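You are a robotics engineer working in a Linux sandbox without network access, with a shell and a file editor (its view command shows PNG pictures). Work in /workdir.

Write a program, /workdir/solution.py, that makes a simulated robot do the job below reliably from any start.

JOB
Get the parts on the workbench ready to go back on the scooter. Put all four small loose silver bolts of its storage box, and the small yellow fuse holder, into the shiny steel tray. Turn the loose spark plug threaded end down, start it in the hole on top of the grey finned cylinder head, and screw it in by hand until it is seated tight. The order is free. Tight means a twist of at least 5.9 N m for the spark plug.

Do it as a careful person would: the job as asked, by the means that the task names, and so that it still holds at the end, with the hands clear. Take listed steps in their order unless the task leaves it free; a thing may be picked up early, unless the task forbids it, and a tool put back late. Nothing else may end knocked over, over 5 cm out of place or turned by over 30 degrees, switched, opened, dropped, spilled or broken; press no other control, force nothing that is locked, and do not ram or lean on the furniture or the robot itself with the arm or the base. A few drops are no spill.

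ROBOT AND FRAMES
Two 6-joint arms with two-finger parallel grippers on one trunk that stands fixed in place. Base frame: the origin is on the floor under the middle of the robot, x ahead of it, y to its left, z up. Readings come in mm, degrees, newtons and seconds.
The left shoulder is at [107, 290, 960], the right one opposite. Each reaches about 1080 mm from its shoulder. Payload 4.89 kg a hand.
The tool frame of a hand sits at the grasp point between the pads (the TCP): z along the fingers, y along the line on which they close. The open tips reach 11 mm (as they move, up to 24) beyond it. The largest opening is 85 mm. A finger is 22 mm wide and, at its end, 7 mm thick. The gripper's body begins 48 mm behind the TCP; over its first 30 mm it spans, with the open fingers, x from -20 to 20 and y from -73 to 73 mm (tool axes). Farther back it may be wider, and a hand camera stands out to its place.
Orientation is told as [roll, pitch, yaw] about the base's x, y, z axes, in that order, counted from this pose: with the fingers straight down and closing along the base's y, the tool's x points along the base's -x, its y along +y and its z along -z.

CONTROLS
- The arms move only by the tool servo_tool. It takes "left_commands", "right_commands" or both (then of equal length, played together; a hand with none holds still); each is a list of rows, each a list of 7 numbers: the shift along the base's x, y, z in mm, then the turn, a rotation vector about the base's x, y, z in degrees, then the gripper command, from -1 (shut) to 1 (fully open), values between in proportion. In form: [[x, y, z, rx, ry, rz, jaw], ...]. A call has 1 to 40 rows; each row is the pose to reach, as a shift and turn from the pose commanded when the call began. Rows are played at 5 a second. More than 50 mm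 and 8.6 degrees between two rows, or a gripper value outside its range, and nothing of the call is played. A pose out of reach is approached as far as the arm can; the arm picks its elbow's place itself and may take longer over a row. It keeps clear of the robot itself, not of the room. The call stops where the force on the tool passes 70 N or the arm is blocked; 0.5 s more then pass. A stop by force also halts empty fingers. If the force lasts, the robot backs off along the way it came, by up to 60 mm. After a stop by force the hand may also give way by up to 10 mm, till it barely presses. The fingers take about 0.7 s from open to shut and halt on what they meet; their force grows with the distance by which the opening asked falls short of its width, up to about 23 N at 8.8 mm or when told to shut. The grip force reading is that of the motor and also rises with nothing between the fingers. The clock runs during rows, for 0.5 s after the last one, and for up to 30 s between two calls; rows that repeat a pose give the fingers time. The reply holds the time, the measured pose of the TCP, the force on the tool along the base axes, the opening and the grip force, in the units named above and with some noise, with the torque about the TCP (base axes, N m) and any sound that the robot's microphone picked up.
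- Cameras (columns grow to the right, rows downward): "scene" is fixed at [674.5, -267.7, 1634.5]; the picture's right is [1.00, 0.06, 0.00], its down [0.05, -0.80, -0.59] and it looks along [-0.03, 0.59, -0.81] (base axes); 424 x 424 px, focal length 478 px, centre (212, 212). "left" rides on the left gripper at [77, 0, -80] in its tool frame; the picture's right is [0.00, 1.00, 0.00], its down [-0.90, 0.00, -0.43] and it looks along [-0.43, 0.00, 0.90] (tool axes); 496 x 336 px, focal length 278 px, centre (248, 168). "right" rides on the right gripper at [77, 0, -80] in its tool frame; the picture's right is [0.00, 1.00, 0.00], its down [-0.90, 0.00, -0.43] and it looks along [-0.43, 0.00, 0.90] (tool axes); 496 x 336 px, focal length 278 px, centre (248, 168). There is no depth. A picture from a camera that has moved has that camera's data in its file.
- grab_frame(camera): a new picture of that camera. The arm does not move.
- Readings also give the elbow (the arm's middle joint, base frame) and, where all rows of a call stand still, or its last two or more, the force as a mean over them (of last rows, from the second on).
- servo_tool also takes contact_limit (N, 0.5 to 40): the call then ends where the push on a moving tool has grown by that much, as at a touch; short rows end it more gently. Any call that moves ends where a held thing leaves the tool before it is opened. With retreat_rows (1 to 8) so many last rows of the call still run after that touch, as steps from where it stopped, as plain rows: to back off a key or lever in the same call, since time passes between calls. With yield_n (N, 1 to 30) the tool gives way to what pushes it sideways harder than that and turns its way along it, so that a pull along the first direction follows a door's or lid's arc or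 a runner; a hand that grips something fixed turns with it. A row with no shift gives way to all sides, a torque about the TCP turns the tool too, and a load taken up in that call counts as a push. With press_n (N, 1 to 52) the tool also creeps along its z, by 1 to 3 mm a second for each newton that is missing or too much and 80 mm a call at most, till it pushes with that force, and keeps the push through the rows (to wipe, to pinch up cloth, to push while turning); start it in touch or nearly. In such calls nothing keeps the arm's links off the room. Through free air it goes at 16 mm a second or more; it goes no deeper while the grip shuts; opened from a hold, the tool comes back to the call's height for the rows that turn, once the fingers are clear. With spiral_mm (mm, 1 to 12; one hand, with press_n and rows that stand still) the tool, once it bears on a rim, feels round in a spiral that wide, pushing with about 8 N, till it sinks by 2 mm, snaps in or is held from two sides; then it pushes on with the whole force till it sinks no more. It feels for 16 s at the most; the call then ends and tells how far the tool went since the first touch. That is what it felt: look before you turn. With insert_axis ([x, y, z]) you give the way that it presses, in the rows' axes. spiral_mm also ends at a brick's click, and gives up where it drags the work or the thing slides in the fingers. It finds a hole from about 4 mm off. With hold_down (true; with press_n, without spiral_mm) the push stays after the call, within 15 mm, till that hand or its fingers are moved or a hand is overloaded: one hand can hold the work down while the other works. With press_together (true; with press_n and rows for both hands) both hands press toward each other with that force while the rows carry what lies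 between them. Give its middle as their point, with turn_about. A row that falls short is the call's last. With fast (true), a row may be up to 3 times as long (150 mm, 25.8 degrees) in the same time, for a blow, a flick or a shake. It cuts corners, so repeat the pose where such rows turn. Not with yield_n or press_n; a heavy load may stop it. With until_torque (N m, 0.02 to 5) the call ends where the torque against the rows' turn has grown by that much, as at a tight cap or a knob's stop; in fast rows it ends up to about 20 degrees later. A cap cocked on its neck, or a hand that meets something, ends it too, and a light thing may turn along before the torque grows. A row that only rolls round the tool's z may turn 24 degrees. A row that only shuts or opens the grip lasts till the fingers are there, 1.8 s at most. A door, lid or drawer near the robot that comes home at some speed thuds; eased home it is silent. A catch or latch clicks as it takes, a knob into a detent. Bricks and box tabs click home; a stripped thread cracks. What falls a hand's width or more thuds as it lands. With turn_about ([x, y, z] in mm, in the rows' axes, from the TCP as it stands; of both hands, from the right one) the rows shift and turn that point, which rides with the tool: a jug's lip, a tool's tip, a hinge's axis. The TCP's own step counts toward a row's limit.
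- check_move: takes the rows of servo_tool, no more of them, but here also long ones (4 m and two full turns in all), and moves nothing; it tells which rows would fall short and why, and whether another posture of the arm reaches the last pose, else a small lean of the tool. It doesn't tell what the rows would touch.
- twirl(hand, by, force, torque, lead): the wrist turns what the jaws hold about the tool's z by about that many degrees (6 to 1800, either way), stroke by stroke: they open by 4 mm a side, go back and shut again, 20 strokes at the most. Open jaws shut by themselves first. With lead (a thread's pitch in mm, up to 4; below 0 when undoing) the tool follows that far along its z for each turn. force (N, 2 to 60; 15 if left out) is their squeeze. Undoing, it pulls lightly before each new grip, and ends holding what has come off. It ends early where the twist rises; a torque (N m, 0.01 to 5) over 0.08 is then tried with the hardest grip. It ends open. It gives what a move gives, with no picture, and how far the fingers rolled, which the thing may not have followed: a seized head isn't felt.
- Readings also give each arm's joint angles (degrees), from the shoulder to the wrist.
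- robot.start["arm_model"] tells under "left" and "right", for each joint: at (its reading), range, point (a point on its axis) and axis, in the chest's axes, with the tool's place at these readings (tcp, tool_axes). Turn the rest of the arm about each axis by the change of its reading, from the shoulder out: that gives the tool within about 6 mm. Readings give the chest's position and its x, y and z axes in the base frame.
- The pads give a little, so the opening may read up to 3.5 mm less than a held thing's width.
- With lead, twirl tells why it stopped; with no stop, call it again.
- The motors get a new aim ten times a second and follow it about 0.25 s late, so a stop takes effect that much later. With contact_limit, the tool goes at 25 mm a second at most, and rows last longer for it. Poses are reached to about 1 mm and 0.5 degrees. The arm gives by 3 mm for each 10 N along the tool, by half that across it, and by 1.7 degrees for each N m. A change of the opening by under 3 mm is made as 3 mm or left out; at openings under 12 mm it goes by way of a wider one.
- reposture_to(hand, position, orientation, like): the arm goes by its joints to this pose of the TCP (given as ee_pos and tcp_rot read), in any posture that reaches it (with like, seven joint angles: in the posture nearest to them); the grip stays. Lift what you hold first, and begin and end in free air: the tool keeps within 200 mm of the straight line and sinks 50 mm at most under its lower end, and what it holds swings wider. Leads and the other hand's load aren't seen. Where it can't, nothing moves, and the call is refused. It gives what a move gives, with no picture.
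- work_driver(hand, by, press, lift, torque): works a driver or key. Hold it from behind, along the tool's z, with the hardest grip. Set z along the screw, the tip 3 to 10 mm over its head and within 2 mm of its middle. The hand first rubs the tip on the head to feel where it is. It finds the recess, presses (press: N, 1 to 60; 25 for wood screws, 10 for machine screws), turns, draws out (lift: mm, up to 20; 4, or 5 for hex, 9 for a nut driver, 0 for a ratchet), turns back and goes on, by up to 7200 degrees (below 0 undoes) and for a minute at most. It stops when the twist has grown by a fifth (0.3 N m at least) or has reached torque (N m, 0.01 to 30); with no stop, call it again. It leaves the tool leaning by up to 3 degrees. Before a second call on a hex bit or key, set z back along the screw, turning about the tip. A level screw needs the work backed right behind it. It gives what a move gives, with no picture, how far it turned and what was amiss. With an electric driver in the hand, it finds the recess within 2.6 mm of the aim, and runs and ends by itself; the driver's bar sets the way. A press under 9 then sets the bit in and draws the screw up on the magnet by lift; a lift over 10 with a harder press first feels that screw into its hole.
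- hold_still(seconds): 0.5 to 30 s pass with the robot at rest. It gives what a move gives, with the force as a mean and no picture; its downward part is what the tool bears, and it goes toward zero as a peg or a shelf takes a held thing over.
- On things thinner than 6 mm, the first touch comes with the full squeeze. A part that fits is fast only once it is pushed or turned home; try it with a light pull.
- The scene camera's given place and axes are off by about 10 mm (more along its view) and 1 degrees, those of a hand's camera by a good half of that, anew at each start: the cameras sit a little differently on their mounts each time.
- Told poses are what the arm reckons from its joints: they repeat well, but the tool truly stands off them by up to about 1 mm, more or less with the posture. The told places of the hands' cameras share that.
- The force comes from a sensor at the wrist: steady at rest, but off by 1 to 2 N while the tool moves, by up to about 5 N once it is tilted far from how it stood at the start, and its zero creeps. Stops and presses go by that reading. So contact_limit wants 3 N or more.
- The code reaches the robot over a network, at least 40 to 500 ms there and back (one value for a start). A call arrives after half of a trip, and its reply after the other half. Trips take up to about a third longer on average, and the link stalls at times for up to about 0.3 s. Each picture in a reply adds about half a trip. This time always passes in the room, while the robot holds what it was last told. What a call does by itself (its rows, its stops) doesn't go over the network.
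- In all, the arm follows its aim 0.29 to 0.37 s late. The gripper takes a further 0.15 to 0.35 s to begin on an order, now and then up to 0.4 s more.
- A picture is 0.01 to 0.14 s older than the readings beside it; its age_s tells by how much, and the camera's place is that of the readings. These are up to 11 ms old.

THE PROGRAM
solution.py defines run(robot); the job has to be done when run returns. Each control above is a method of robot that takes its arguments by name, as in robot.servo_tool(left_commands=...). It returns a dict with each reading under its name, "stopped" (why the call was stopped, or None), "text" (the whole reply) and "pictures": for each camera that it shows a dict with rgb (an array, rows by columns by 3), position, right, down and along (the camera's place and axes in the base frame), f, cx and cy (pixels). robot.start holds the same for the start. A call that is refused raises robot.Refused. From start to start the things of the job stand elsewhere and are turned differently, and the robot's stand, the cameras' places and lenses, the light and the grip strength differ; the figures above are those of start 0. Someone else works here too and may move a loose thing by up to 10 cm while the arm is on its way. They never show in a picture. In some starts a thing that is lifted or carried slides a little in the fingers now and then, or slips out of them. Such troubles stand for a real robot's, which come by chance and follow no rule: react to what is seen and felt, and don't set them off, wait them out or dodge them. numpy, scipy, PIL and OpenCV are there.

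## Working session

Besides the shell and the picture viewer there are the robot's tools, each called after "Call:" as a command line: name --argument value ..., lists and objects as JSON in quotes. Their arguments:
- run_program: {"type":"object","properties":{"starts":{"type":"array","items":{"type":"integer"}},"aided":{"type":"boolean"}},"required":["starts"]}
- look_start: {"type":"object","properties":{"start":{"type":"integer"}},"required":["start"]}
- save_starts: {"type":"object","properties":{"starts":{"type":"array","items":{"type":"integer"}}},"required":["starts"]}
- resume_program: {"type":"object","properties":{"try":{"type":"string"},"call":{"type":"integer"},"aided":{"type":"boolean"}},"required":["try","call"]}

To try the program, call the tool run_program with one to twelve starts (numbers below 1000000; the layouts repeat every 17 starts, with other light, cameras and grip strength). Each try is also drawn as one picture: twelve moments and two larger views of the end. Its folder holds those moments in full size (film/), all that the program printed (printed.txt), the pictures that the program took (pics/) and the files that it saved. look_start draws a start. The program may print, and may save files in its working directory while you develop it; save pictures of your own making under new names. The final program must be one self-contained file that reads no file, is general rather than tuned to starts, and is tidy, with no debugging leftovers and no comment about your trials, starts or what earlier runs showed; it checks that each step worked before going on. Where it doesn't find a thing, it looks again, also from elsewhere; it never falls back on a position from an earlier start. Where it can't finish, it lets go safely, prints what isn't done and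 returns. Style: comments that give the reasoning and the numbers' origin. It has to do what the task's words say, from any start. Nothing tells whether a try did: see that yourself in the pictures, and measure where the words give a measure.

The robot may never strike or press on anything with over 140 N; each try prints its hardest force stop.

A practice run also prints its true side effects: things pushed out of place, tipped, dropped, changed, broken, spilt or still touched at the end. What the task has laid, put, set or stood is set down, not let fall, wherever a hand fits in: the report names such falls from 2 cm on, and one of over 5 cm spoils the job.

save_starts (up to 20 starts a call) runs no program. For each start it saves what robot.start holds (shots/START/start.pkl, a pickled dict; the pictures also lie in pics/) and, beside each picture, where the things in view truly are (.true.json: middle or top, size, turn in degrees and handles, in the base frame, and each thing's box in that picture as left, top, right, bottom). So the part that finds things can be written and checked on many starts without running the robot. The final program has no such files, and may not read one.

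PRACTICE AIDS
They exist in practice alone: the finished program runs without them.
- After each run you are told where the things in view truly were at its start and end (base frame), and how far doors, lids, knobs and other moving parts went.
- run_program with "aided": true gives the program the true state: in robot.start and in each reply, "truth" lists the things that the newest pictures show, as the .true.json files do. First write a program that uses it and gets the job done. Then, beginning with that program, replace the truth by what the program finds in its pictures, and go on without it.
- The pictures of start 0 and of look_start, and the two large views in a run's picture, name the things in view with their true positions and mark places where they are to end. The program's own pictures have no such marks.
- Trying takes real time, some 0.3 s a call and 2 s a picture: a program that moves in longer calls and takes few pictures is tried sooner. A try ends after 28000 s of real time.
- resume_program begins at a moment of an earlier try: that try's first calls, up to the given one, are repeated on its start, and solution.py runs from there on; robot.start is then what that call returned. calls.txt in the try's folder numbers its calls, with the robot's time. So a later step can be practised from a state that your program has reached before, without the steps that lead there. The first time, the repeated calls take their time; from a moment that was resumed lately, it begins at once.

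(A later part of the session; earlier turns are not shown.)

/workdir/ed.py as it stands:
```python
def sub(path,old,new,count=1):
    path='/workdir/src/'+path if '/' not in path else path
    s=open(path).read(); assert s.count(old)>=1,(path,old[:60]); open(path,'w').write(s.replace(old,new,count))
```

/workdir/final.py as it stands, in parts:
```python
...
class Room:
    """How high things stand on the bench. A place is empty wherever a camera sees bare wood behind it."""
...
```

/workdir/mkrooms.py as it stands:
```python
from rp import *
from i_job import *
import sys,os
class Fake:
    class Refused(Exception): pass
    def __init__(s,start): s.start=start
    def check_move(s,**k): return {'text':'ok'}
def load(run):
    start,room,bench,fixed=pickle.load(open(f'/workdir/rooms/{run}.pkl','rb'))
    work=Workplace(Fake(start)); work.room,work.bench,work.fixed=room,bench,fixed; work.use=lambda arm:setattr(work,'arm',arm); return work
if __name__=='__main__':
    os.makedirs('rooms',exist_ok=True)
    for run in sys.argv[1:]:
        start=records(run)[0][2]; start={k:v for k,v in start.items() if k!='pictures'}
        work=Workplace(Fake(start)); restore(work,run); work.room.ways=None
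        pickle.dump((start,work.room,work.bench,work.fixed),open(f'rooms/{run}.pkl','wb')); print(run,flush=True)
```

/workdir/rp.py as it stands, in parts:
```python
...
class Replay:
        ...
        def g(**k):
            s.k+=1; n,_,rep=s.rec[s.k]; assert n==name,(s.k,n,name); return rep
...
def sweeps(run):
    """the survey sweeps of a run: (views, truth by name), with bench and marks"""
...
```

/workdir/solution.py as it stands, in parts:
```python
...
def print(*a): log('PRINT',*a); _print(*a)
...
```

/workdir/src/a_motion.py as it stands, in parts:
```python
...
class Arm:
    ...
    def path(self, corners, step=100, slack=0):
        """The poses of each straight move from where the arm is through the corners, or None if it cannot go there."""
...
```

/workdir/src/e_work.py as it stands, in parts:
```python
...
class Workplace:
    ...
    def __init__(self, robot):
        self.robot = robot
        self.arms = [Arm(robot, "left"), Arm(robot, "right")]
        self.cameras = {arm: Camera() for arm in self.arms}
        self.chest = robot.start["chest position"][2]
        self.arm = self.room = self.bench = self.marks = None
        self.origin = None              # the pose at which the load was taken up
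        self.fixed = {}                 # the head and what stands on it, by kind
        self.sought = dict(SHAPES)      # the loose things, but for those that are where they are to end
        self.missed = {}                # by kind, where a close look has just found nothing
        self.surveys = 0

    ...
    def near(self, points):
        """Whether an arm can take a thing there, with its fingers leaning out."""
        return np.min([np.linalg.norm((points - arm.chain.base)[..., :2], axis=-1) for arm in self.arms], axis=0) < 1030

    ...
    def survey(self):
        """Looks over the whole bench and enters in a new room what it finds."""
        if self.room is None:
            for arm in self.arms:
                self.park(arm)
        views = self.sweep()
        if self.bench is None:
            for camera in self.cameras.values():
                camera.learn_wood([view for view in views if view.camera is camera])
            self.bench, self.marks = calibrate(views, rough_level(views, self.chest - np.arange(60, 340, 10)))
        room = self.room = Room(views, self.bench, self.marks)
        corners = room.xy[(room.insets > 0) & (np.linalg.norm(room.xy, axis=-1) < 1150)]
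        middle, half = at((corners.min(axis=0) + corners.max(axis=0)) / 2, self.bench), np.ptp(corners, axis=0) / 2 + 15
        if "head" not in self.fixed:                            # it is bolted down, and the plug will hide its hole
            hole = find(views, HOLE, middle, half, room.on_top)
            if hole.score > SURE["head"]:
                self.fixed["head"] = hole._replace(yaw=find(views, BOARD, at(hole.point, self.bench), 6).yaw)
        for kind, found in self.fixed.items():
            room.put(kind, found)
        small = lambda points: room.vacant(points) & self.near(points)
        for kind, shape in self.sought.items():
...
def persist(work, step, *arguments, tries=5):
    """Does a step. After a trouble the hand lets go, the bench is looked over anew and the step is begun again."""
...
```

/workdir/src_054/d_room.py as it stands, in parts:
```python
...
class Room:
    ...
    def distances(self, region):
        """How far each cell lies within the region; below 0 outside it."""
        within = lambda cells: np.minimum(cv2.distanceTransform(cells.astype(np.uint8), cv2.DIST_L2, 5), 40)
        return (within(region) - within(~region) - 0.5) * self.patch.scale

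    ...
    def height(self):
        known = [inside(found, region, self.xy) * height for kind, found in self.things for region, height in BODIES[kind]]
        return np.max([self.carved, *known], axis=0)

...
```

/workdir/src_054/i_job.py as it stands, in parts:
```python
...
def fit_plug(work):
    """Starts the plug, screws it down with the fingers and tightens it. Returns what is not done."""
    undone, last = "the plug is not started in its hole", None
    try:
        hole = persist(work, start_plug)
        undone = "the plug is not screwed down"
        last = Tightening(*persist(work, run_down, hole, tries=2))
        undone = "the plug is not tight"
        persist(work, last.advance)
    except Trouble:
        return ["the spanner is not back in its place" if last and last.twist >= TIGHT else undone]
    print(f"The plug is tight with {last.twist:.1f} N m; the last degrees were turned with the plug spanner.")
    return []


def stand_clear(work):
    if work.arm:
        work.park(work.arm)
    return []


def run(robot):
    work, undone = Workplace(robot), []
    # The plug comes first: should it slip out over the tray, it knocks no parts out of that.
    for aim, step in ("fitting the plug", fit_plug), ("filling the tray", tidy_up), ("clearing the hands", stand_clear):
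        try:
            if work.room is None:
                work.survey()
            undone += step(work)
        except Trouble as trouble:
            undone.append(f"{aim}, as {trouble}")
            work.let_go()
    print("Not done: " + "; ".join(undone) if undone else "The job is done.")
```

```bash
cd /workdir; for d in runs/04[4-9]* runs/05*; do [ -f $d/log.txt ] && n=$(grep -ac " survey " $d/log.txt) && [ $n -gt 1 ] && echo -n "$(basename $d):$n "; done; echo; ls runs/054_start409/pics | head -5; cat runs/054_start409/pics/$(ls runs/054_start409/pics | grep json | sed -n 5p); cat m205.py | head -30; cat src/b_views.py | sed -n 1,110p
```

```text
044_start11:2 044_start40:2 045_start49:2 046_start52:2 046_start57:2 046_start61:2 046_start63:5 047_start66:2 048_start74:3 048_start79:2 049_start83:2 049_start87:2 049_start94:3 050_start103:2 050_start97:2 050_start98:2 053_start307:2 055_start409:5 056_start409:3 
000_left.json
000_left.png
000_right.json
000_right.png
000_scene.json
{"position": [210.6, 199.6, 1198.9], "right": [-0.0006, 1.0, 0.0031], "down": [0.9049, -0.0007, 0.4256], "along": [0.4256, 0.003, -0.9049], "f": 277.7, "cx": 248.0, "cy": 168.0, "age_s": 0.034}import json,glob,numpy as np,cv2
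from PIL import Image,ImageDraw
sel=['026','309','397','400','409','453','495','498','599','602','611','617']
M=Image.new('RGB',(496*3,336*4))
for i,n in enumerate(sel):
    f=f'runs/051_start205/pics/{n}_left.png'
    j=json.load(open(f[:-4]+'.json'))
    pos=np.array(j['position']);r,d,a=(np.array(j[k]) for k in('right','down','along'))
    im=Image.open(f).convert('RGB'); dr=ImageDraw.Draw(im); dr.text((4,4),n,fill='yellow')
    for P in ([840,357,811.],[840+77,357,811.],[840-72,357,811.]):
        v=np.array(P)-pos
        u=j['cx']+j['f']*(v@r)/(v@a); w=j['cy']+j['f']*(v@d)/(v@a)
        dr.ellipse((u-3,w-3,u+3,w+3),outline='red')
    M.paste(im,(496*(i%3),336*(i//3)))
M.save('v/m205.png')
from a_motion import *
from functools import cached_property


class Patch:
    """A level rectangle of the world, drawn from above: its rows run along the base's y, its columns along x."""

    def __init__(self, middle, half, scale, yaw=0.0):
        self.middle, self.scale = np.asarray(middle, float), scale
        self.half = np.round(np.broadcast_to(half, 2) / scale).astype(int)
        self.size = tuple(int(n) for n in 2 * self.half + 1)
        self.axes = np.array([heading(yaw), heading(yaw + 90)]) * scale

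    def point(self, pixel):
        return self.middle + (np.asarray(pixel, float) - self.half) @ self.axes

    def points(self):
        return self.point(np.dstack(np.meshgrid(*map(np.arange, self.size))))

    def pixel(self, point):
        return (np.asarray(point, float) - self.middle) @ self.axes.T / self.scale ** 2 + self.half


def blur(image, sigma):
    return cv2.GaussianBlur(np.asarray(image, np.float32), (0, 0), sigma)


class Camera:
    """What the views of one hand camera share: its mount's error (shift in mm, turn in degrees) and the wood's colour."""

    def __init__(self):
        self.mount, self.wood = np.zeros(6), np.zeros(3, np.float32)

    def learn_wood(self, views):
        """The bench top is the commonest colour among the brighter half of the pixels."""
        tones = np.concatenate([v.raw[v.clear][::7] for v in views])
        tones = tones[tones[:, 0] > np.median(tones[:, 0])]
        counts, edges = np.histogram(tones[:, 1], np.arange(0.1, 1.2, 0.01))
        commonest = edges[ndimage.gaussian_filter1d(counts * 1.0, 2).argmax()]
        self.wood[1:] = np.median(tones[np.abs(tones[:, 1] - commonest) < 0.04, 1:], axis=0)


class View:
    """One picture of a hand camera."""

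    def __init__(self, picture, camera, opening):
        self.camera = camera
        self.told = np.array(picture["position"], float), np.array([picture[k] for k in ("right", "down", "along")], float).T
        self.K = np.array([[picture["f"], 0, picture["cx"] - 0.5], [0, picture["f"], picture["cy"] - 0.5], [0, 0, 1]])
        # Light, warmth (red over blue) and green as logarithms: shade then changes only the first.
        r, g, b = np.moveaxis(np.log(blur(picture["rgb"], 0.7) + 3), -1, 0)
        self.raw = np.dstack([(r + g + b) / 3, r - b, g - (r + b) / 2])
        # The own fingers hide the picture's foot: all but a gap as wide as the opening, less a margin for the mount's error.
        rows, columns = np.indices(r.shape)
        rows, columns = (rows - self.K[1, 2]) / self.K[0, 0], np.abs(columns - self.K[0, 2]) / self.K[0, 0]
        self.clear = (rows < np.interp(opening, [30, 85], [0.08, 0.2])) | (columns < opening / 280 - 0.04)

    @cached_property
    def tones(self):
        """Light, warmth and green above those of the bare wood; the exposure differs from picture to picture."""
        tones = self.raw - self.camera.wood
        wood = self.clear & (np.abs(tones[..., 1]) < 0.06)
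        tones[..., 0] -= np.percentile(tones[wood if wood.mean() > 0.03 else self.clear][::5, 0], 65)
        return tones

    def pose(self):
        position, axes = self.told
        return position + axes @ self.camera.mount[:3], axes @ turn(self.camera.mount[3:])

    def project(self, points):
        position, axes = self.pose()
        seen = (np.asarray(points, float) - position) @ axes @ self.K.T
        return seen[..., :2] / np.maximum(seen[..., 2:], 1e-6)

    def rays(self, pixels):
        pixels = np.asarray(pixels, float)
        return np.concatenate([pixels, np.ones_like(pixels[..., :1])], -1) @ np.linalg.inv(self.K).T @ self.pose()[1].T

    def lift(self, pixels, z):
        """Where the pixels' rays meet the level z."""
        position, rays = self.pose()[0], self.rays(pixels)
        return position + rays * ((z - position[2]) / rays[..., 2])[..., None]

    def draw(self, patch, image, farthest=600.0):
        """The picture as if all in it lay on the patch, and where that holds anything."""
        position, axes = self.pose()
        plane = axes.T @ np.column_stack([*patch.axes, patch.point((0, 0)) - position])
        warp = lambda im, how: cv2.warpPerspective(im, self.K @ plane, patch.size, flags=how | cv2.WARP_INVERSE_MAP)
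        depth = np.add.outer(plane[2, 1] * np.arange(patch.size[1]), plane[2, 0] * np.arange(patch.size[0])) + plane[2, 2]
        shown = (warp(self.clear.astype(np.uint8), cv2.INTER_NEAREST) > 0) & (depth > 20) & (depth < farthest)
        return warp(image, cv2.INTER_LINEAR), ndimage.binary_erosion(shown)


def wooden(tones):
    """Where the tones are those of the bench top, its stains and the shadows on it included."""
    return (tones[..., 0] > -0.9) & (tones[..., 1] > -0.13) & (tones[..., 1] < 0.25)


def grain(view, patch):
    """The fine pattern of the bench top without the shadows, and where it is bare wood."""
    tones, shown = view.draw(patch, view.tones, farthest=560)
    wood = shown & wooden(blur(tones, 1.5) * [1, 0.8, 1])
    weight = wood.astype(np.float32)
    mean = lambda sigma: blur(tones[..., 0] * weight, sigma) / (blur(weight, sigma) + 1e-3)
    return (mean(0.6) - mean(5)) * weight, wood


def rough_level(views, levels):
    """The level at which the wood's pattern in the views agrees best."""
    def agreement(z):
```

```bash
cd /workdir; cat > t_chg.py <<'EOF'
from mkrooms import *
from PIL import Image
rows=[]
for run in sys.argv[1:]:
    S,b,m=sweeps(run); R=[Room(s,b,m) for s,_ in S[:3]]
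    first=R[0]
    pickle.dump([(r.carved,r.bulky,r.insets) for r in R],open(f'/tmp/chg_{run}.pkl','wb'))
    print(run,[len(s) for s,_ in S],flush=True)
EOF
(timeout 560 python t_chg.py 053_start307 056_start409 049_start83 049_start87 & timeout 560 python t_chg.py 049_start94 050_start103 050_start97 050_start98; wait)
cat > t_chg2.py <<'EOF'
import pickle,glob,numpy as np,cv2
from scipy import ndimage
rows=[]
for f in sorted(glob.glob('/tmp/chg_*.pkl')):
    R=pickle.load(open(f,'rb')); ims=[]
    for c,b,i in R[1:2]:
        gone=R[0][1]&(c==0)&(i>0)
        d=ndimage.distance_transform_edt(gone)*3
        new=b&(R[0][0]==0)&(R[0][2]>0); e=ndimage.distance_transform_edt(new)*3
        print(f,'gone radius %.0f'%d.max(),np.unravel_index(d.argmax(),d.shape),'new radius %.0f'%e.max())
        im=np.dstack([np.clip(R[0][0]*2,0,255),np.clip(c*2,0,255),np.clip(c*2,0,255)]).astype(np.uint8)[::-1]
        rows.append(cv2.putText(np.ascontiguousarray(im),f[9:-4],(4,14),0,0.5,(255,255,0)))
while len(rows)%4: rows.append(rows[0]*0)
from PIL import Image
Image.fromarray(np.vstack([np.hstack(rows[k:k+4]) for k in range(0,len(rows),4)])).save('v/chg.png')
EOF
python t_chg2.py
```

```text
049_start94 [22, 22, 22]
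050_start103 [22, 22]
053_start307 [22, 22]
050_start97 [22, 22]
050_start98 [22, 22]
056_start409 [22, 22, 22]
049_start83 [22, 22]
049_start87 [22, 22]
/tmp/chg_049_start83.pkl gone radius 9 (np.int64(328), np.int64(111)) new radius 15
/tmp/chg_049_start87.pkl gone radius 9 (np.int64(248), np.int64(128)) new radius 6
/tmp/chg_049_start94.pkl gone radius 6 (np.int64(320), np.int64(161)) new radius 4
/tmp/chg_050_start103.pkl gone radius 21 (np.int64(78), np.int64(298)) new radius 8
/tmp/chg_050_start97.pkl gone radius 15 (np.int64(288), np.int64(309)) new radius 6
/tmp/chg_050_start98.pkl gone radius 12 (np.int64(81), np.int64(294)) new radius 3
/tmp/chg_053_start307.pkl gone radius 40 (np.int64(365), np.int64(285)) new radius 3
/tmp/chg_056_start409.pkl gone radius 18 (np.int64(73), np.int64(294)) new radius 3
```

View /workdir/v/chg.png

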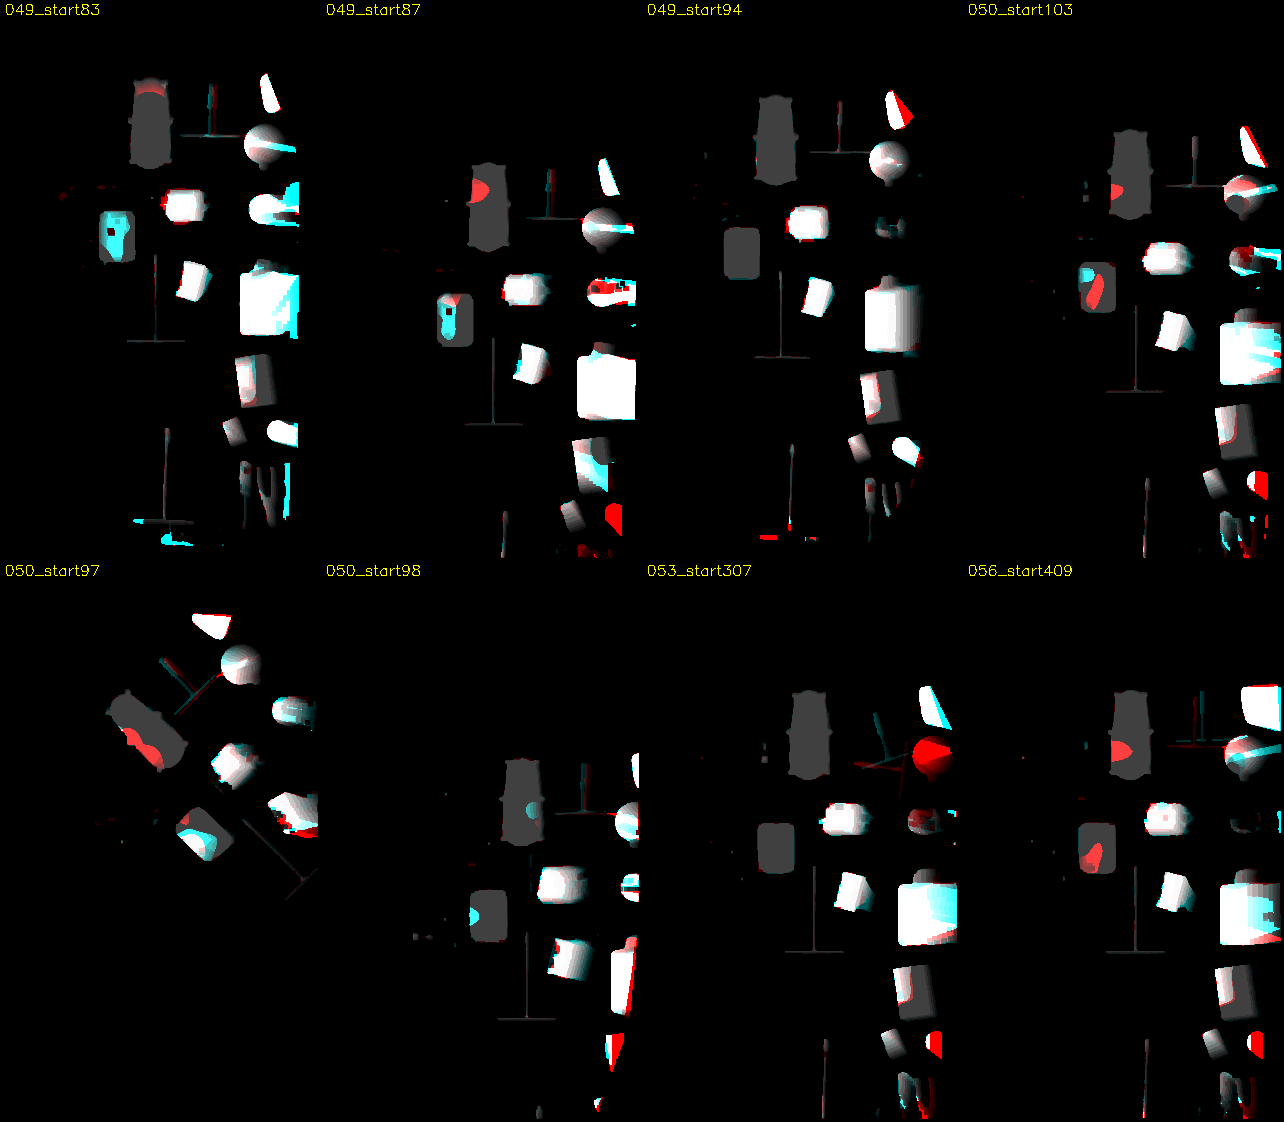

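```bash
cd /workdir; cat > /tmp/e7.py <<'EOF'
import sys; sys.path.insert(0,'/workdir')
from ed import sub
sub('e_work.py','''        self.arm = self.room = self.bench = self.marks = None
''','''        self.arm = self.room = self.first_room = self.bench = self.marks = None
''')
sub('e_work.py','''        room = self.room = Room(views, self.bench, self.marks)
''','''        room = self.room = Room(views, self.bench, self.marks)
        self.first_room = self.first_room or room
''')
sub('i_job.py','''def stand_clear(work):
''','''def check_bystanders(work):
    """Each slip is followed by a survey. Bare wood 45 mm wide where a thing stood at first means that the thing was knocked."""
    room, points = work.room, work.room.patch.points()
    gone = room.distances((work.first_room.carved > 0) & (room.height() == 0) & (room.insets > 0) & work.near(points))
    return [f"the thing that stood at {np.round(room.xy[gone == gone.max()][0])} is out of its place"] if gone.max() > 22 else []


def stand_clear(work):
''')
sub('i_job.py','''    for aim, step in ("fitting the plug", fit_plug), ("filling the tray", tidy_up), ("clearing the hands", stand_clear):
''','''    for aim, step in (("fitting the plug", fit_plug), ("filling the tray", tidy_up),
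                      ("checking the other things", check_bystanders), ("clearing the hands", stand_clear)):
''')
sub('i_job.py','persist(work, last.advance)','persist(work, last.advance, tries=7)')
EOF
python /tmp/e7.py
cat > t_chg3.py <<'EOF'
from mkrooms import *
import copy
for f in sorted(glob.glob('/tmp/chg_*.pkl')):
    run=f[9:-4]; R=pickle.load(open(f,'rb'))
    L=int(run.split('start')[1])%17
    work=load(next(g[6:-4] for g in glob.glob('rooms/*.pkl') if int(g[6:-4].split('start')[1])%17==L))
    work.first_room=copy.deepcopy(work.room); work.first_room.carved=R[0][0]
    for c,b,i in R[1:]:
        room=work.room; room.carved,room.insets,room.things=c,i,[]
        gone = room.distances((work.first_room.carved > 0) & (room.height() == 0) & (room.insets > 0) & work.near(room.patch.points()))
        print(run,gone.max(),room.xy[gone==gone.max()][0],check_bystanders(work))
EOF
sed -i 's/known = \[inside/known = [inside/' src/d_room.py; python t_chg3.py
```

```text
049_start83 10.5 [639. 246.] []
049_start87 10.5 [1020. -618.] []
049_start94 7.5 [ 519. -771.] []
049_start94 10.5 [969. -24.] []
050_start103 19.5 [1044. -606.] []
050_start97 8.0907 [690. 504.] []
050_start98 10.5 [1032. -597.] []
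053_start307 54.862793 [1020.  255.] ['the thing that stood at [1020.  255.] is out of its place']
056_start409 16.5 [1032. -621.] []
056_start409 4.5 [ 699. -690.] []
```

```bash
cd /workdir && ls && ls src && wc -l src/*.py && cat build.py && cat ed.py && ls runs | tail -5
```

```text
__pycache__
build.py
cal.pkl
cal0.pkl
cal1.pkl
dev.py
devlog.py
devtail.txt
dm.py
ed.py
exp1.py
exp2.py
final.py
lg.sh
log.txt
m205.py
mend.py
mkrooms.py
mksight.py
mont.py
mpl.py
mrec.py
p0.txt
p1.txt
pics
rec.pkl
rooms
rooms_old
rp.py
runs
s0.out
s1.out
selfc.pkl
shots
show.py
sight0.pkl
sight1.pkl
sm.sh
solution.py
solution_052.py
solution_054.py
sptrue.py
src
src_036
src_043
src_046
src_048
src_052
src_054
start0
t_b.py
t_bolt.py
t_c.py
t_cal.py
t_chg.py
t_chg2.py
t_chg3.py
t_e.py
t_f.py
t_h.py
t_m.py
t_mos.py
t_p.py
t_q.py
t_r.py
t_s.py
t_t.py
t_tip.py
t_tip2.py
t_tip3.py
t_u.py
t_v.py
t_w.py
t_x.py
t_y.py
testtail.txt
v
__pycache__
a_motion.py
b_views.py
c_find.py
d_room.py
e_work.py
f_parts.py
g_plug.py
h_spanner.py
head.txt
i_job.py
  239 src/a_motion.py
  177 src/b_views.py
  225 src/c_find.py
  134 src/d_room.py
  290 src/e_work.py
  110 src/f_parts.py
  252 src/g_plug.py
  255 src/h_spanner.py
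   44 src/i_job.py
 1726 total
"""python build.py [dev]: joins src/*.py into solution.py (final) or writes the logging driver"""
import glob,re,sys
parts=[open(p).read() for p in sorted(glob.glob('/workdir/src/[a-z]_*.py'))]
body=[re.sub(r'^(from|import) .*\n','',s,flags=re.M).strip('\n') for s in parts]
text=open('/workdir/src/head.txt').read()+'\n'+'\n\n\n'.join(body)+'\n'
open('/workdir/final.py','w').write(text)
if sys.argv[1:]==['dev']: text+=open('/workdir/devtail.txt').read()
open('/workdir/solution.py','w').write(text)
def sub(path,old,new,count=1):
    path='/workdir/src/'+path if '/' not in path else path
    s=open(path).read(); assert s.count(old)>=1,(path,old[:60]); open(path,'w').write(s.replace(old,new,count))
054_start419
055_start409
055_start414
056_start307
056_start409
```

```bash
cd /workdir && cat src/i_job.py && cat src/h_spanner.py
```

```text
from h_spanner import *


def fit_plug(work):
    """Starts the plug, screws it down with the fingers and tightens it. Returns what is not done."""
    undone, last = "the plug is not started in its hole", None
    try:
        hole = persist(work, start_plug)
        undone = "the plug is not screwed down"
        last = Tightening(*persist(work, run_down, hole, tries=2))
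        undone = "the plug is not tight"
        persist(work, last.advance, tries=7)
    except Trouble:
        return ["the spanner is not back in its place" if last and last.twist >= TIGHT else undone]
    print(f"The plug is tight with {last.twist:.1f} N m; the last degrees were turned with the plug spanner.")
    return []


def check_bystanders(work):
    """Each slip is followed by a survey. Bare wood 45 mm wide where a thing stood at first means that the thing was knocked."""
    room, points = work.room, work.room.patch.points()
    gone = room.distances((work.first_room.carved > 0) & (room.height() == 0) & (room.insets > 0) & work.near(points))
    return [f"the thing that stood at {np.round(room.xy[gone == gone.max()][0])} is out of its place"] if gone.max() > 22 else []


def stand_clear(work):
    if work.arm:
        work.park(work.arm)
    return []


def run(robot):
    work, undone = Workplace(robot), []
    # The plug comes first: should it slip out over the tray, it knocks no parts out of that.
    for aim, step in (("fitting the plug", fit_plug), ("filling the tray", tidy_up),
                      ("checking the other things", check_bystanders), ("clearing the hands", stand_clear)):
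        try:
            if work.room is None:
                work.survey()
            undone += step(work)
        except Trouble as trouble:
            undone.append(f"{aim}, as {trouble}")
            work.let_go()
    print("Not done: " + "; ".join(undone) if undone else "The job is done.")
from g_plug import *
from contextlib import suppress

# The spanner, from its middle: the socket's mouth at 77.5 mm, the T bar at -72.5. It lies with the socket raised by 4 degrees.
SPANNER_OUTLINE = np.vstack([block((5, 77.5), (-11, 11), (-11, 11), 12), block((-78, 5), (-6, 6), (-6, 6), 12),
                             block((-78, -67), (-90, 90), (-5, 5), 12)])
MOUTH, BAR = 77.5, -72.5
PLAY = 8                                # the room between the fingers and the T bar over them, while the spanner is carried
OVER = 55 + PLAY                        # so high over the boss, the mouth clears the seated plug by 8 mm
TIGHT, AIM = 5.9, 7.2                   # N m: what is asked, and that with a margin for the sensor and the socket's drag
# Ways to take the spanner, the best first: by how much the fingers lean toward its socket, and the hand's yaw on it.
TO_RAISE = [(28, 180), (35, 180), (20, 180)]                    # slanted, so that the wrist can stand it up
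TO_SHIFT = list(product((0, 15, -15, 28), (180, 0)))            # from whichever side is free


def lying(work, spanner):
    """The axes and the middle of the spanner as it lies on the bench."""
    return turn(spanner.yaw * UP) @ turn([0, -4.4, 0]), at(spanner.point, work.bench + 10.6)


def shaft_grips(work, spanner, home, arms, ways):
    """Grips on the shaft, near the centre of weight; the same hold must reach the spanner's home.

    The shaft has twelve flats and rolls off its edges, so the hand is rolled by 15 degrees to meet two flats.
    """
    for arm, (lean, yaw), rolled in product(arms, ways, (15, -15)):
        poses = []
        for axes, middle in lying(work, spanner), lying(work, home):
            R, p = axes @ turn([rolled, 0, 0]) @ attitude(yaw, (lean - 4.4, 0, 0)), middle - 14 * axes[:, 0]
            # The finger tips go as deep as they can, their lowest corner 1.5 mm over the bench.
            p = p + R[:, 2] * ((p + hand_points(24) @ R.T)[:, 2].min() - work.bench - 1.5) / -R[2, 2]
            poses += [(p, R), (p + 60 * UP, R)]
        yield Option(abs(lean - ways[0][0]) / 4, arm, 24, poses)


def take_spanner(work, home, ways):
    room, spanner = work.room, work.known("spanner")
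    room.take(spanner)
    option = work.choose(shaft_grips(work, spanner, home, work.arms, ways))
    room.put("spanner", spanner)
    if option:
        spanner = work.examine("spanner", spanner)
        room.take(spanner)
        option = work.choose(shaft_grips(work, spanner, home, [work.arm], ways))
    if option is None:
        raise Trouble("the spanner lies where it cannot be taken")
    axes, middle = lying(work, spanner)
    work.pick(option, (9, 15), middle + SPANNER_OUTLINE @ axes.T, deeper=2.5)
    return as_held(work, axes, middle + MOUTH * axes[:, 0])


def tipping(work, hold, mouth, R):
    """Poses that tip the spanner from where it lies, with the tool's axes R, up onto its mouth.

    The mouth stays 8 mm over its place, so the spanner, should it slip out, falls back to where it lay.
    """
    arm, axis, options = work.arm, hold.axes[:, 0], []
    pitch = unit(np.cross(UP, R @ axis)) * np.degrees(np.arccos(-R[2] @ axis))
    points = np.vstack([hand_points(arm.width), arm.load])
    for off in 0, 20, -20, 40, -40, 60, -60:
        # The wrist may need a turn about the upright. That comes late, when the T bar is clear of its neighbours.
        turns = [turn(off * s ** 2 * UP) @ turn(pitch * s) @ R for s in np.linspace(0, 1, 13)]
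        poses = [(at(mouth - Rk @ hold.foot, work.bench + 8 - (points @ Rk[2]).min()), Rk) for Rk in turns]
        options.append(Option(abs(off) / 10, arm, arm.width, poses + [(poses[-1][0] + 140 * UP, turns[-1])]))
    option = work.choose(options)
    if option is None:
        raise Trouble("the arm cannot tip the spanner about its mouth and lift it")
    return option.poses[:-1]


def close_on_shaft(arm, hold):
    """Shuts the fingers on the standing spanner; tells whether they have it."""
    if 9 < arm.grip(0) < 15:
        arm.load = np.vstack([hold.foot + (SPANNER_OUTLINE + [slid - MOUTH, 0, 0]) @ hold.axes.T for slid in (0, PLAY)])
    return arm.load is not None


def raise_spanner(work, hold):
    """Stands the spanner that has just been taken on its mouth, and takes it anew there. Returns the new hold.

    The bench allowed only the finger tips to grip. Deep between the pads and under its T bar, it cannot slide out.
    """
    arm = work.arm
    *via, (p, R) = tipping(work, hold, arm.p + arm.R @ hold.foot, arm.R)
    arm.go(p, R, within=1, via=via)
    if not arm.feel(p - 15 * UP, R):
        raise Trouble("the spanner does not come to stand on the bench")
    arm.go(arm.p + 1.5 * UP, R)                                 # takes the push off
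    mouth, arm.load = at(arm.p + R @ hold.foot, work.bench), None
    # It would topple from 7 degrees on; fingers that open by 4 mm a side keep it within 3.
    arm.grip(20)
    # The shaft is to cross the pads 13 mm behind their tips. The T bar's radius and half a slanted finger make 17 mm.
    hold = hold._replace(foot=[0, 0, tip_length(12) - 13] + (MOUTH - BAR - 17 - PLAY) * hold.axes[:, 0])
    arm.go(mouth - R @ hold.foot, R, within=1)
    if not close_on_shaft(arm, hold):
        raise Trouble("the spanner has not stayed standing")
    return hold


def lay_spanner(work, hold, home):
    """Lays the spanner down as it lay at first, but up to 15 mm farther from its neighbours."""
    arm, (axes, middle) = work.arm, lying(work, home)
    R, mouth = axes @ hold.axes.T, middle + MOUTH * axes[:, 0]
    hand = hand_points(25) @ R.T
    # In the deeper hold the finger tips meet the bench first, and the spanner sinks the last centimetre between them.
    place = lambda spot: np.maximum(spot - R @ hold.foot, [-np.inf, -np.inf, work.bench - hand[:, 2].min()])
    points = place(mouth) + np.vstack([hand, arm.load @ R.T])
    shifts = [np.zeros(3)] + [15 * heading(angle) for angle in range(0, 360, 30)]
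    shift = max((shift for shift in shifts if arm.reaches((place(mouth + shift), R))),
                key=lambda shift: min(work.room.clearance(points + shift), 18), default=None)
    if shift is None:
        raise Trouble("the arm does not reach the spanner's place")
    if arm.R[2] @ hold.axes[:, 0] < -0.5:                       # it is upright
        *via, last = tipping(work, hold, mouth + shift, R)[::-1]
        work.travel(*via[0])
        arm.go(*last, via=via[1:])
    else:
        work.travel(place(mouth + shift) + 22 * UP, R)
    if not work.lower(place(mouth + shift), R, early=12):
        raise Trouble("the spanner does not come to lie in its place")
    work.room.put("spanner", home._replace(point=home.point + shift))


def lower_socket(arm, hold, centre, above, R):
    """Feels the socket's way down from the pose above the plug; tells whether it is over the hexagon."""
    mouth = lambda: (arm.p + arm.R @ hold.foot - centre)[2]
    # The mouth may land on the terminal, 47 mm over the boss, or on the ceramic, 39 to 34, which it passes from 3 mm off.
    # From the collar down, 17, it is guided. The pads centre it, so it can be off only in the direction of their lean.
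    for off in 0, 4, -4, 8, -8, 12, -12:
        spot = above + off * heading(yaw_of(hold, R))
        arm.go(spot, R, within=0.7, via=[(at(arm.p, above[2]), R)])
        arm.feel(spot - (OVER + 6) * UP, R, step=3)
        if mouth() < 32:
            break
    # Over the plug, and not beside it, the socket is held from both sides.
    arm.play([[0, 0, 3, 0, 0, 0]])
    across, forces = unit(np.cross(arm.R[:, 2], UP)), []
    for shift in 6, -12, 6:
        arm.play([np.r_[shift * across, 0, 0, 0]] * 3)
        forces.append(arm.force @ across)
    return mouth() < 35 and forces[1] - forces[0] > 1.8


def fit_socket(work, hold, centre, corners):
    """Sets the spanner on the plug, its T bar along the hexagon's corners, and lets go. Returns the hold's yaw."""
    arm, options = work.arm, []
    for yaw in corners + np.arange(30, 360, 60):
        # The hand has to get there again when the spanner has turned by some 20 degrees.
        poses = [upright(hold, centre + height * UP, yaw - turned) for turned, height in ((0, OVER), (0, 0), (25, 0), (25, OVER))]
        options.append(Option(abs(wrap(yaw - 10 - bearing(centre - arm.chain.base))) / 15, arm, 34, poses))
    option = work.choose(options)
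    if option is None:
        raise Trouble("the hand has no room to set the spanner on the plug")
    above, R = option.poses[0]
    work.travel(above, R)
    try:
        if not lower_socket(arm, hold, centre, above, R):
            arm.move(at(arm.p, above[2]), arm.R)
            raise Trouble("the socket does not go over the plug")
    except Lost as lost:
        print(f"Over the plug, {lost}")                         # it has most likely dropped onto it, as the twist will show
    # If it still stands on the hexagon's corners, it sinks by its own weight once it is turned.
    yaw, arm.load = yaw_of(hold, arm.R), None
    arm.grip(34)
    work.fix("standing spanner", centre)
    low = at(arm.p, above[2] - OVER)                            # under the T bar, however far that sinks
    arm.go(low - 70 * arm.R[:, 2], arm.R, via=[(low, arm.R)])
    return yaw


def lever(work, centre, yaw):
    """Turns the T bar with the flanks of the open fingers, as a pure couple. Returns the twist and the spanner's new yaw."""
    middle, options = centre + (MOUTH - BAR - 2) * UP, []
    for arm, lean, back in product(work.arms, (0, 6, 12), (0, 180)):
        # The fingers start 45 degrees off the bar and meet it at 20; the plug is tight some 15 degrees later.
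        R = attitude(yaw + back + 45, lean * heading(bearing(centre - arm.chain.base) + 30))
        poses = [(middle + 45 * UP, R), (middle + 45 * UP, turn(-85 * UP) @ R)]
        options.append(Option(lean + np.linalg.norm(centre - arm.chain.base) / 100, arm, 85, poses))
    option = work.choose(options)
    if option is None:
        raise Trouble("no arm reaches the spanner's T bar")
    arm, (above, R) = option.arm, option.poses[0]
    arm.opening = 85
    work.travel(above, R)
    arm.go(above, R, within=1)
    if arm.feel(middle, R, step=5):
        arm.go(above, R)
        raise Trouble("the fingers do not get past the T bar")
    arm.rest()
    free, twist, asked = arm.moment[2], 0.0, 0
    while twist < AIM and asked < 80:
        # Arm and seat together take up at most 0.6 N m for each degree that is asked.
        step = np.clip((AIM - twist) / 0.6, 0.8, 6)
        if arm.play([[0, 0, 0, 0, 0, -step / 2]] + [[0, 0, 0, 0, 0, -step]] * 3):
            break
        twist, asked = arm.moment[2] - free, asked + step
    yaw += min(wrap(bearing(arm.R[:, 1]) - bearing(R[:, 1])) + 25, 0)
    arm.play([[0, 0, 0, 0, 0, 3 * k] for k in range(1, 10)])
    arm.move(above, R)
    return twist, yaw


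def pull_spanner(work, arm, hold, centre, yaw):
    """Takes the spanner off the plug."""
    work.use(arm)
    p, R = upright(hold, centre, yaw)
    arm.opening = 34
    work.travel(p - 130 * R[:, 2], R)
    arm.go(p - 40 * R[:, 2], R, within=1)
    arm.feel(p, R, step=8, limit=5)
    if close_on_shaft(arm, hold):
        with suppress(Lost):                                    # it then sinks back onto the plug
            if not arm.feel(p + OVER * UP, R, step=3, limit=20):
                return work.fix("standing spanner", None)
    arm.load = None
    arm.grip(34)
    arm.go(p - 130 * R[:, 2], R, via=[(at(arm.p, p[2]), R)])
    raise Trouble("the spanner does not come off the plug")


class Tightening:
    """The last few degrees, with the spanner: at 60 N and 9 mm from the axis, fingers slip over the corners at 0.55 N m."""

    def __init__(self, centre, corners):
        self.centre, self.corners = centre, corners
        self.twist = 0.0
        self.home = None                # where the spanner lay at first
        self.standing = None            # the arm, hold and yaw with which it was left on the plug

    def advance(self, work):
        """Goes on from wherever the spanner is, till the plug is tight and the spanner back in its place."""
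        if work.room.all("spanner") or not self.standing:
            spanner, self.standing = work.known("spanner"), None
            self.home = self.home or spanner
            work.fix("standing spanner", None)
            # Half of the 5 cm and 30 degrees by which it may be out of place, as after a slip.
            if np.linalg.norm(spanner.point - self.home.point) > 25 or abs(wrap(spanner.yaw - self.home.yaw)) > 15:
                lay_spanner(work, take_spanner(work, self.home, TO_SHIFT), self.home)
            if self.twist >= TIGHT:
                return
            hold = raise_spanner(work, take_spanner(work, self.home, TO_RAISE))
            self.standing = work.arm, hold, fit_socket(work, hold, self.centre, self.corners)
        arm, hold, yaw = self.standing
        for _ in range(3):
            if self.twist < AIM:
                twist, yaw = lever(work, self.centre, yaw)
                self.twist, self.standing, self.corners = max(twist, self.twist), (arm, hold, yaw), yaw + 90
        if self.twist < 0.5:
            self.standing = None
            raise Trouble("the fingers meet no spanner on the plug")
        pull_spanner(work, arm, hold, self.centre, yaw)         # the same hold lays it on the same side
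        self.standing = None
        lay_spanner(work, hold, self.home)
        if self.twist < TIGHT:
            raise Trouble(f"the twist rose to {self.twist:.1f} N m only")
```

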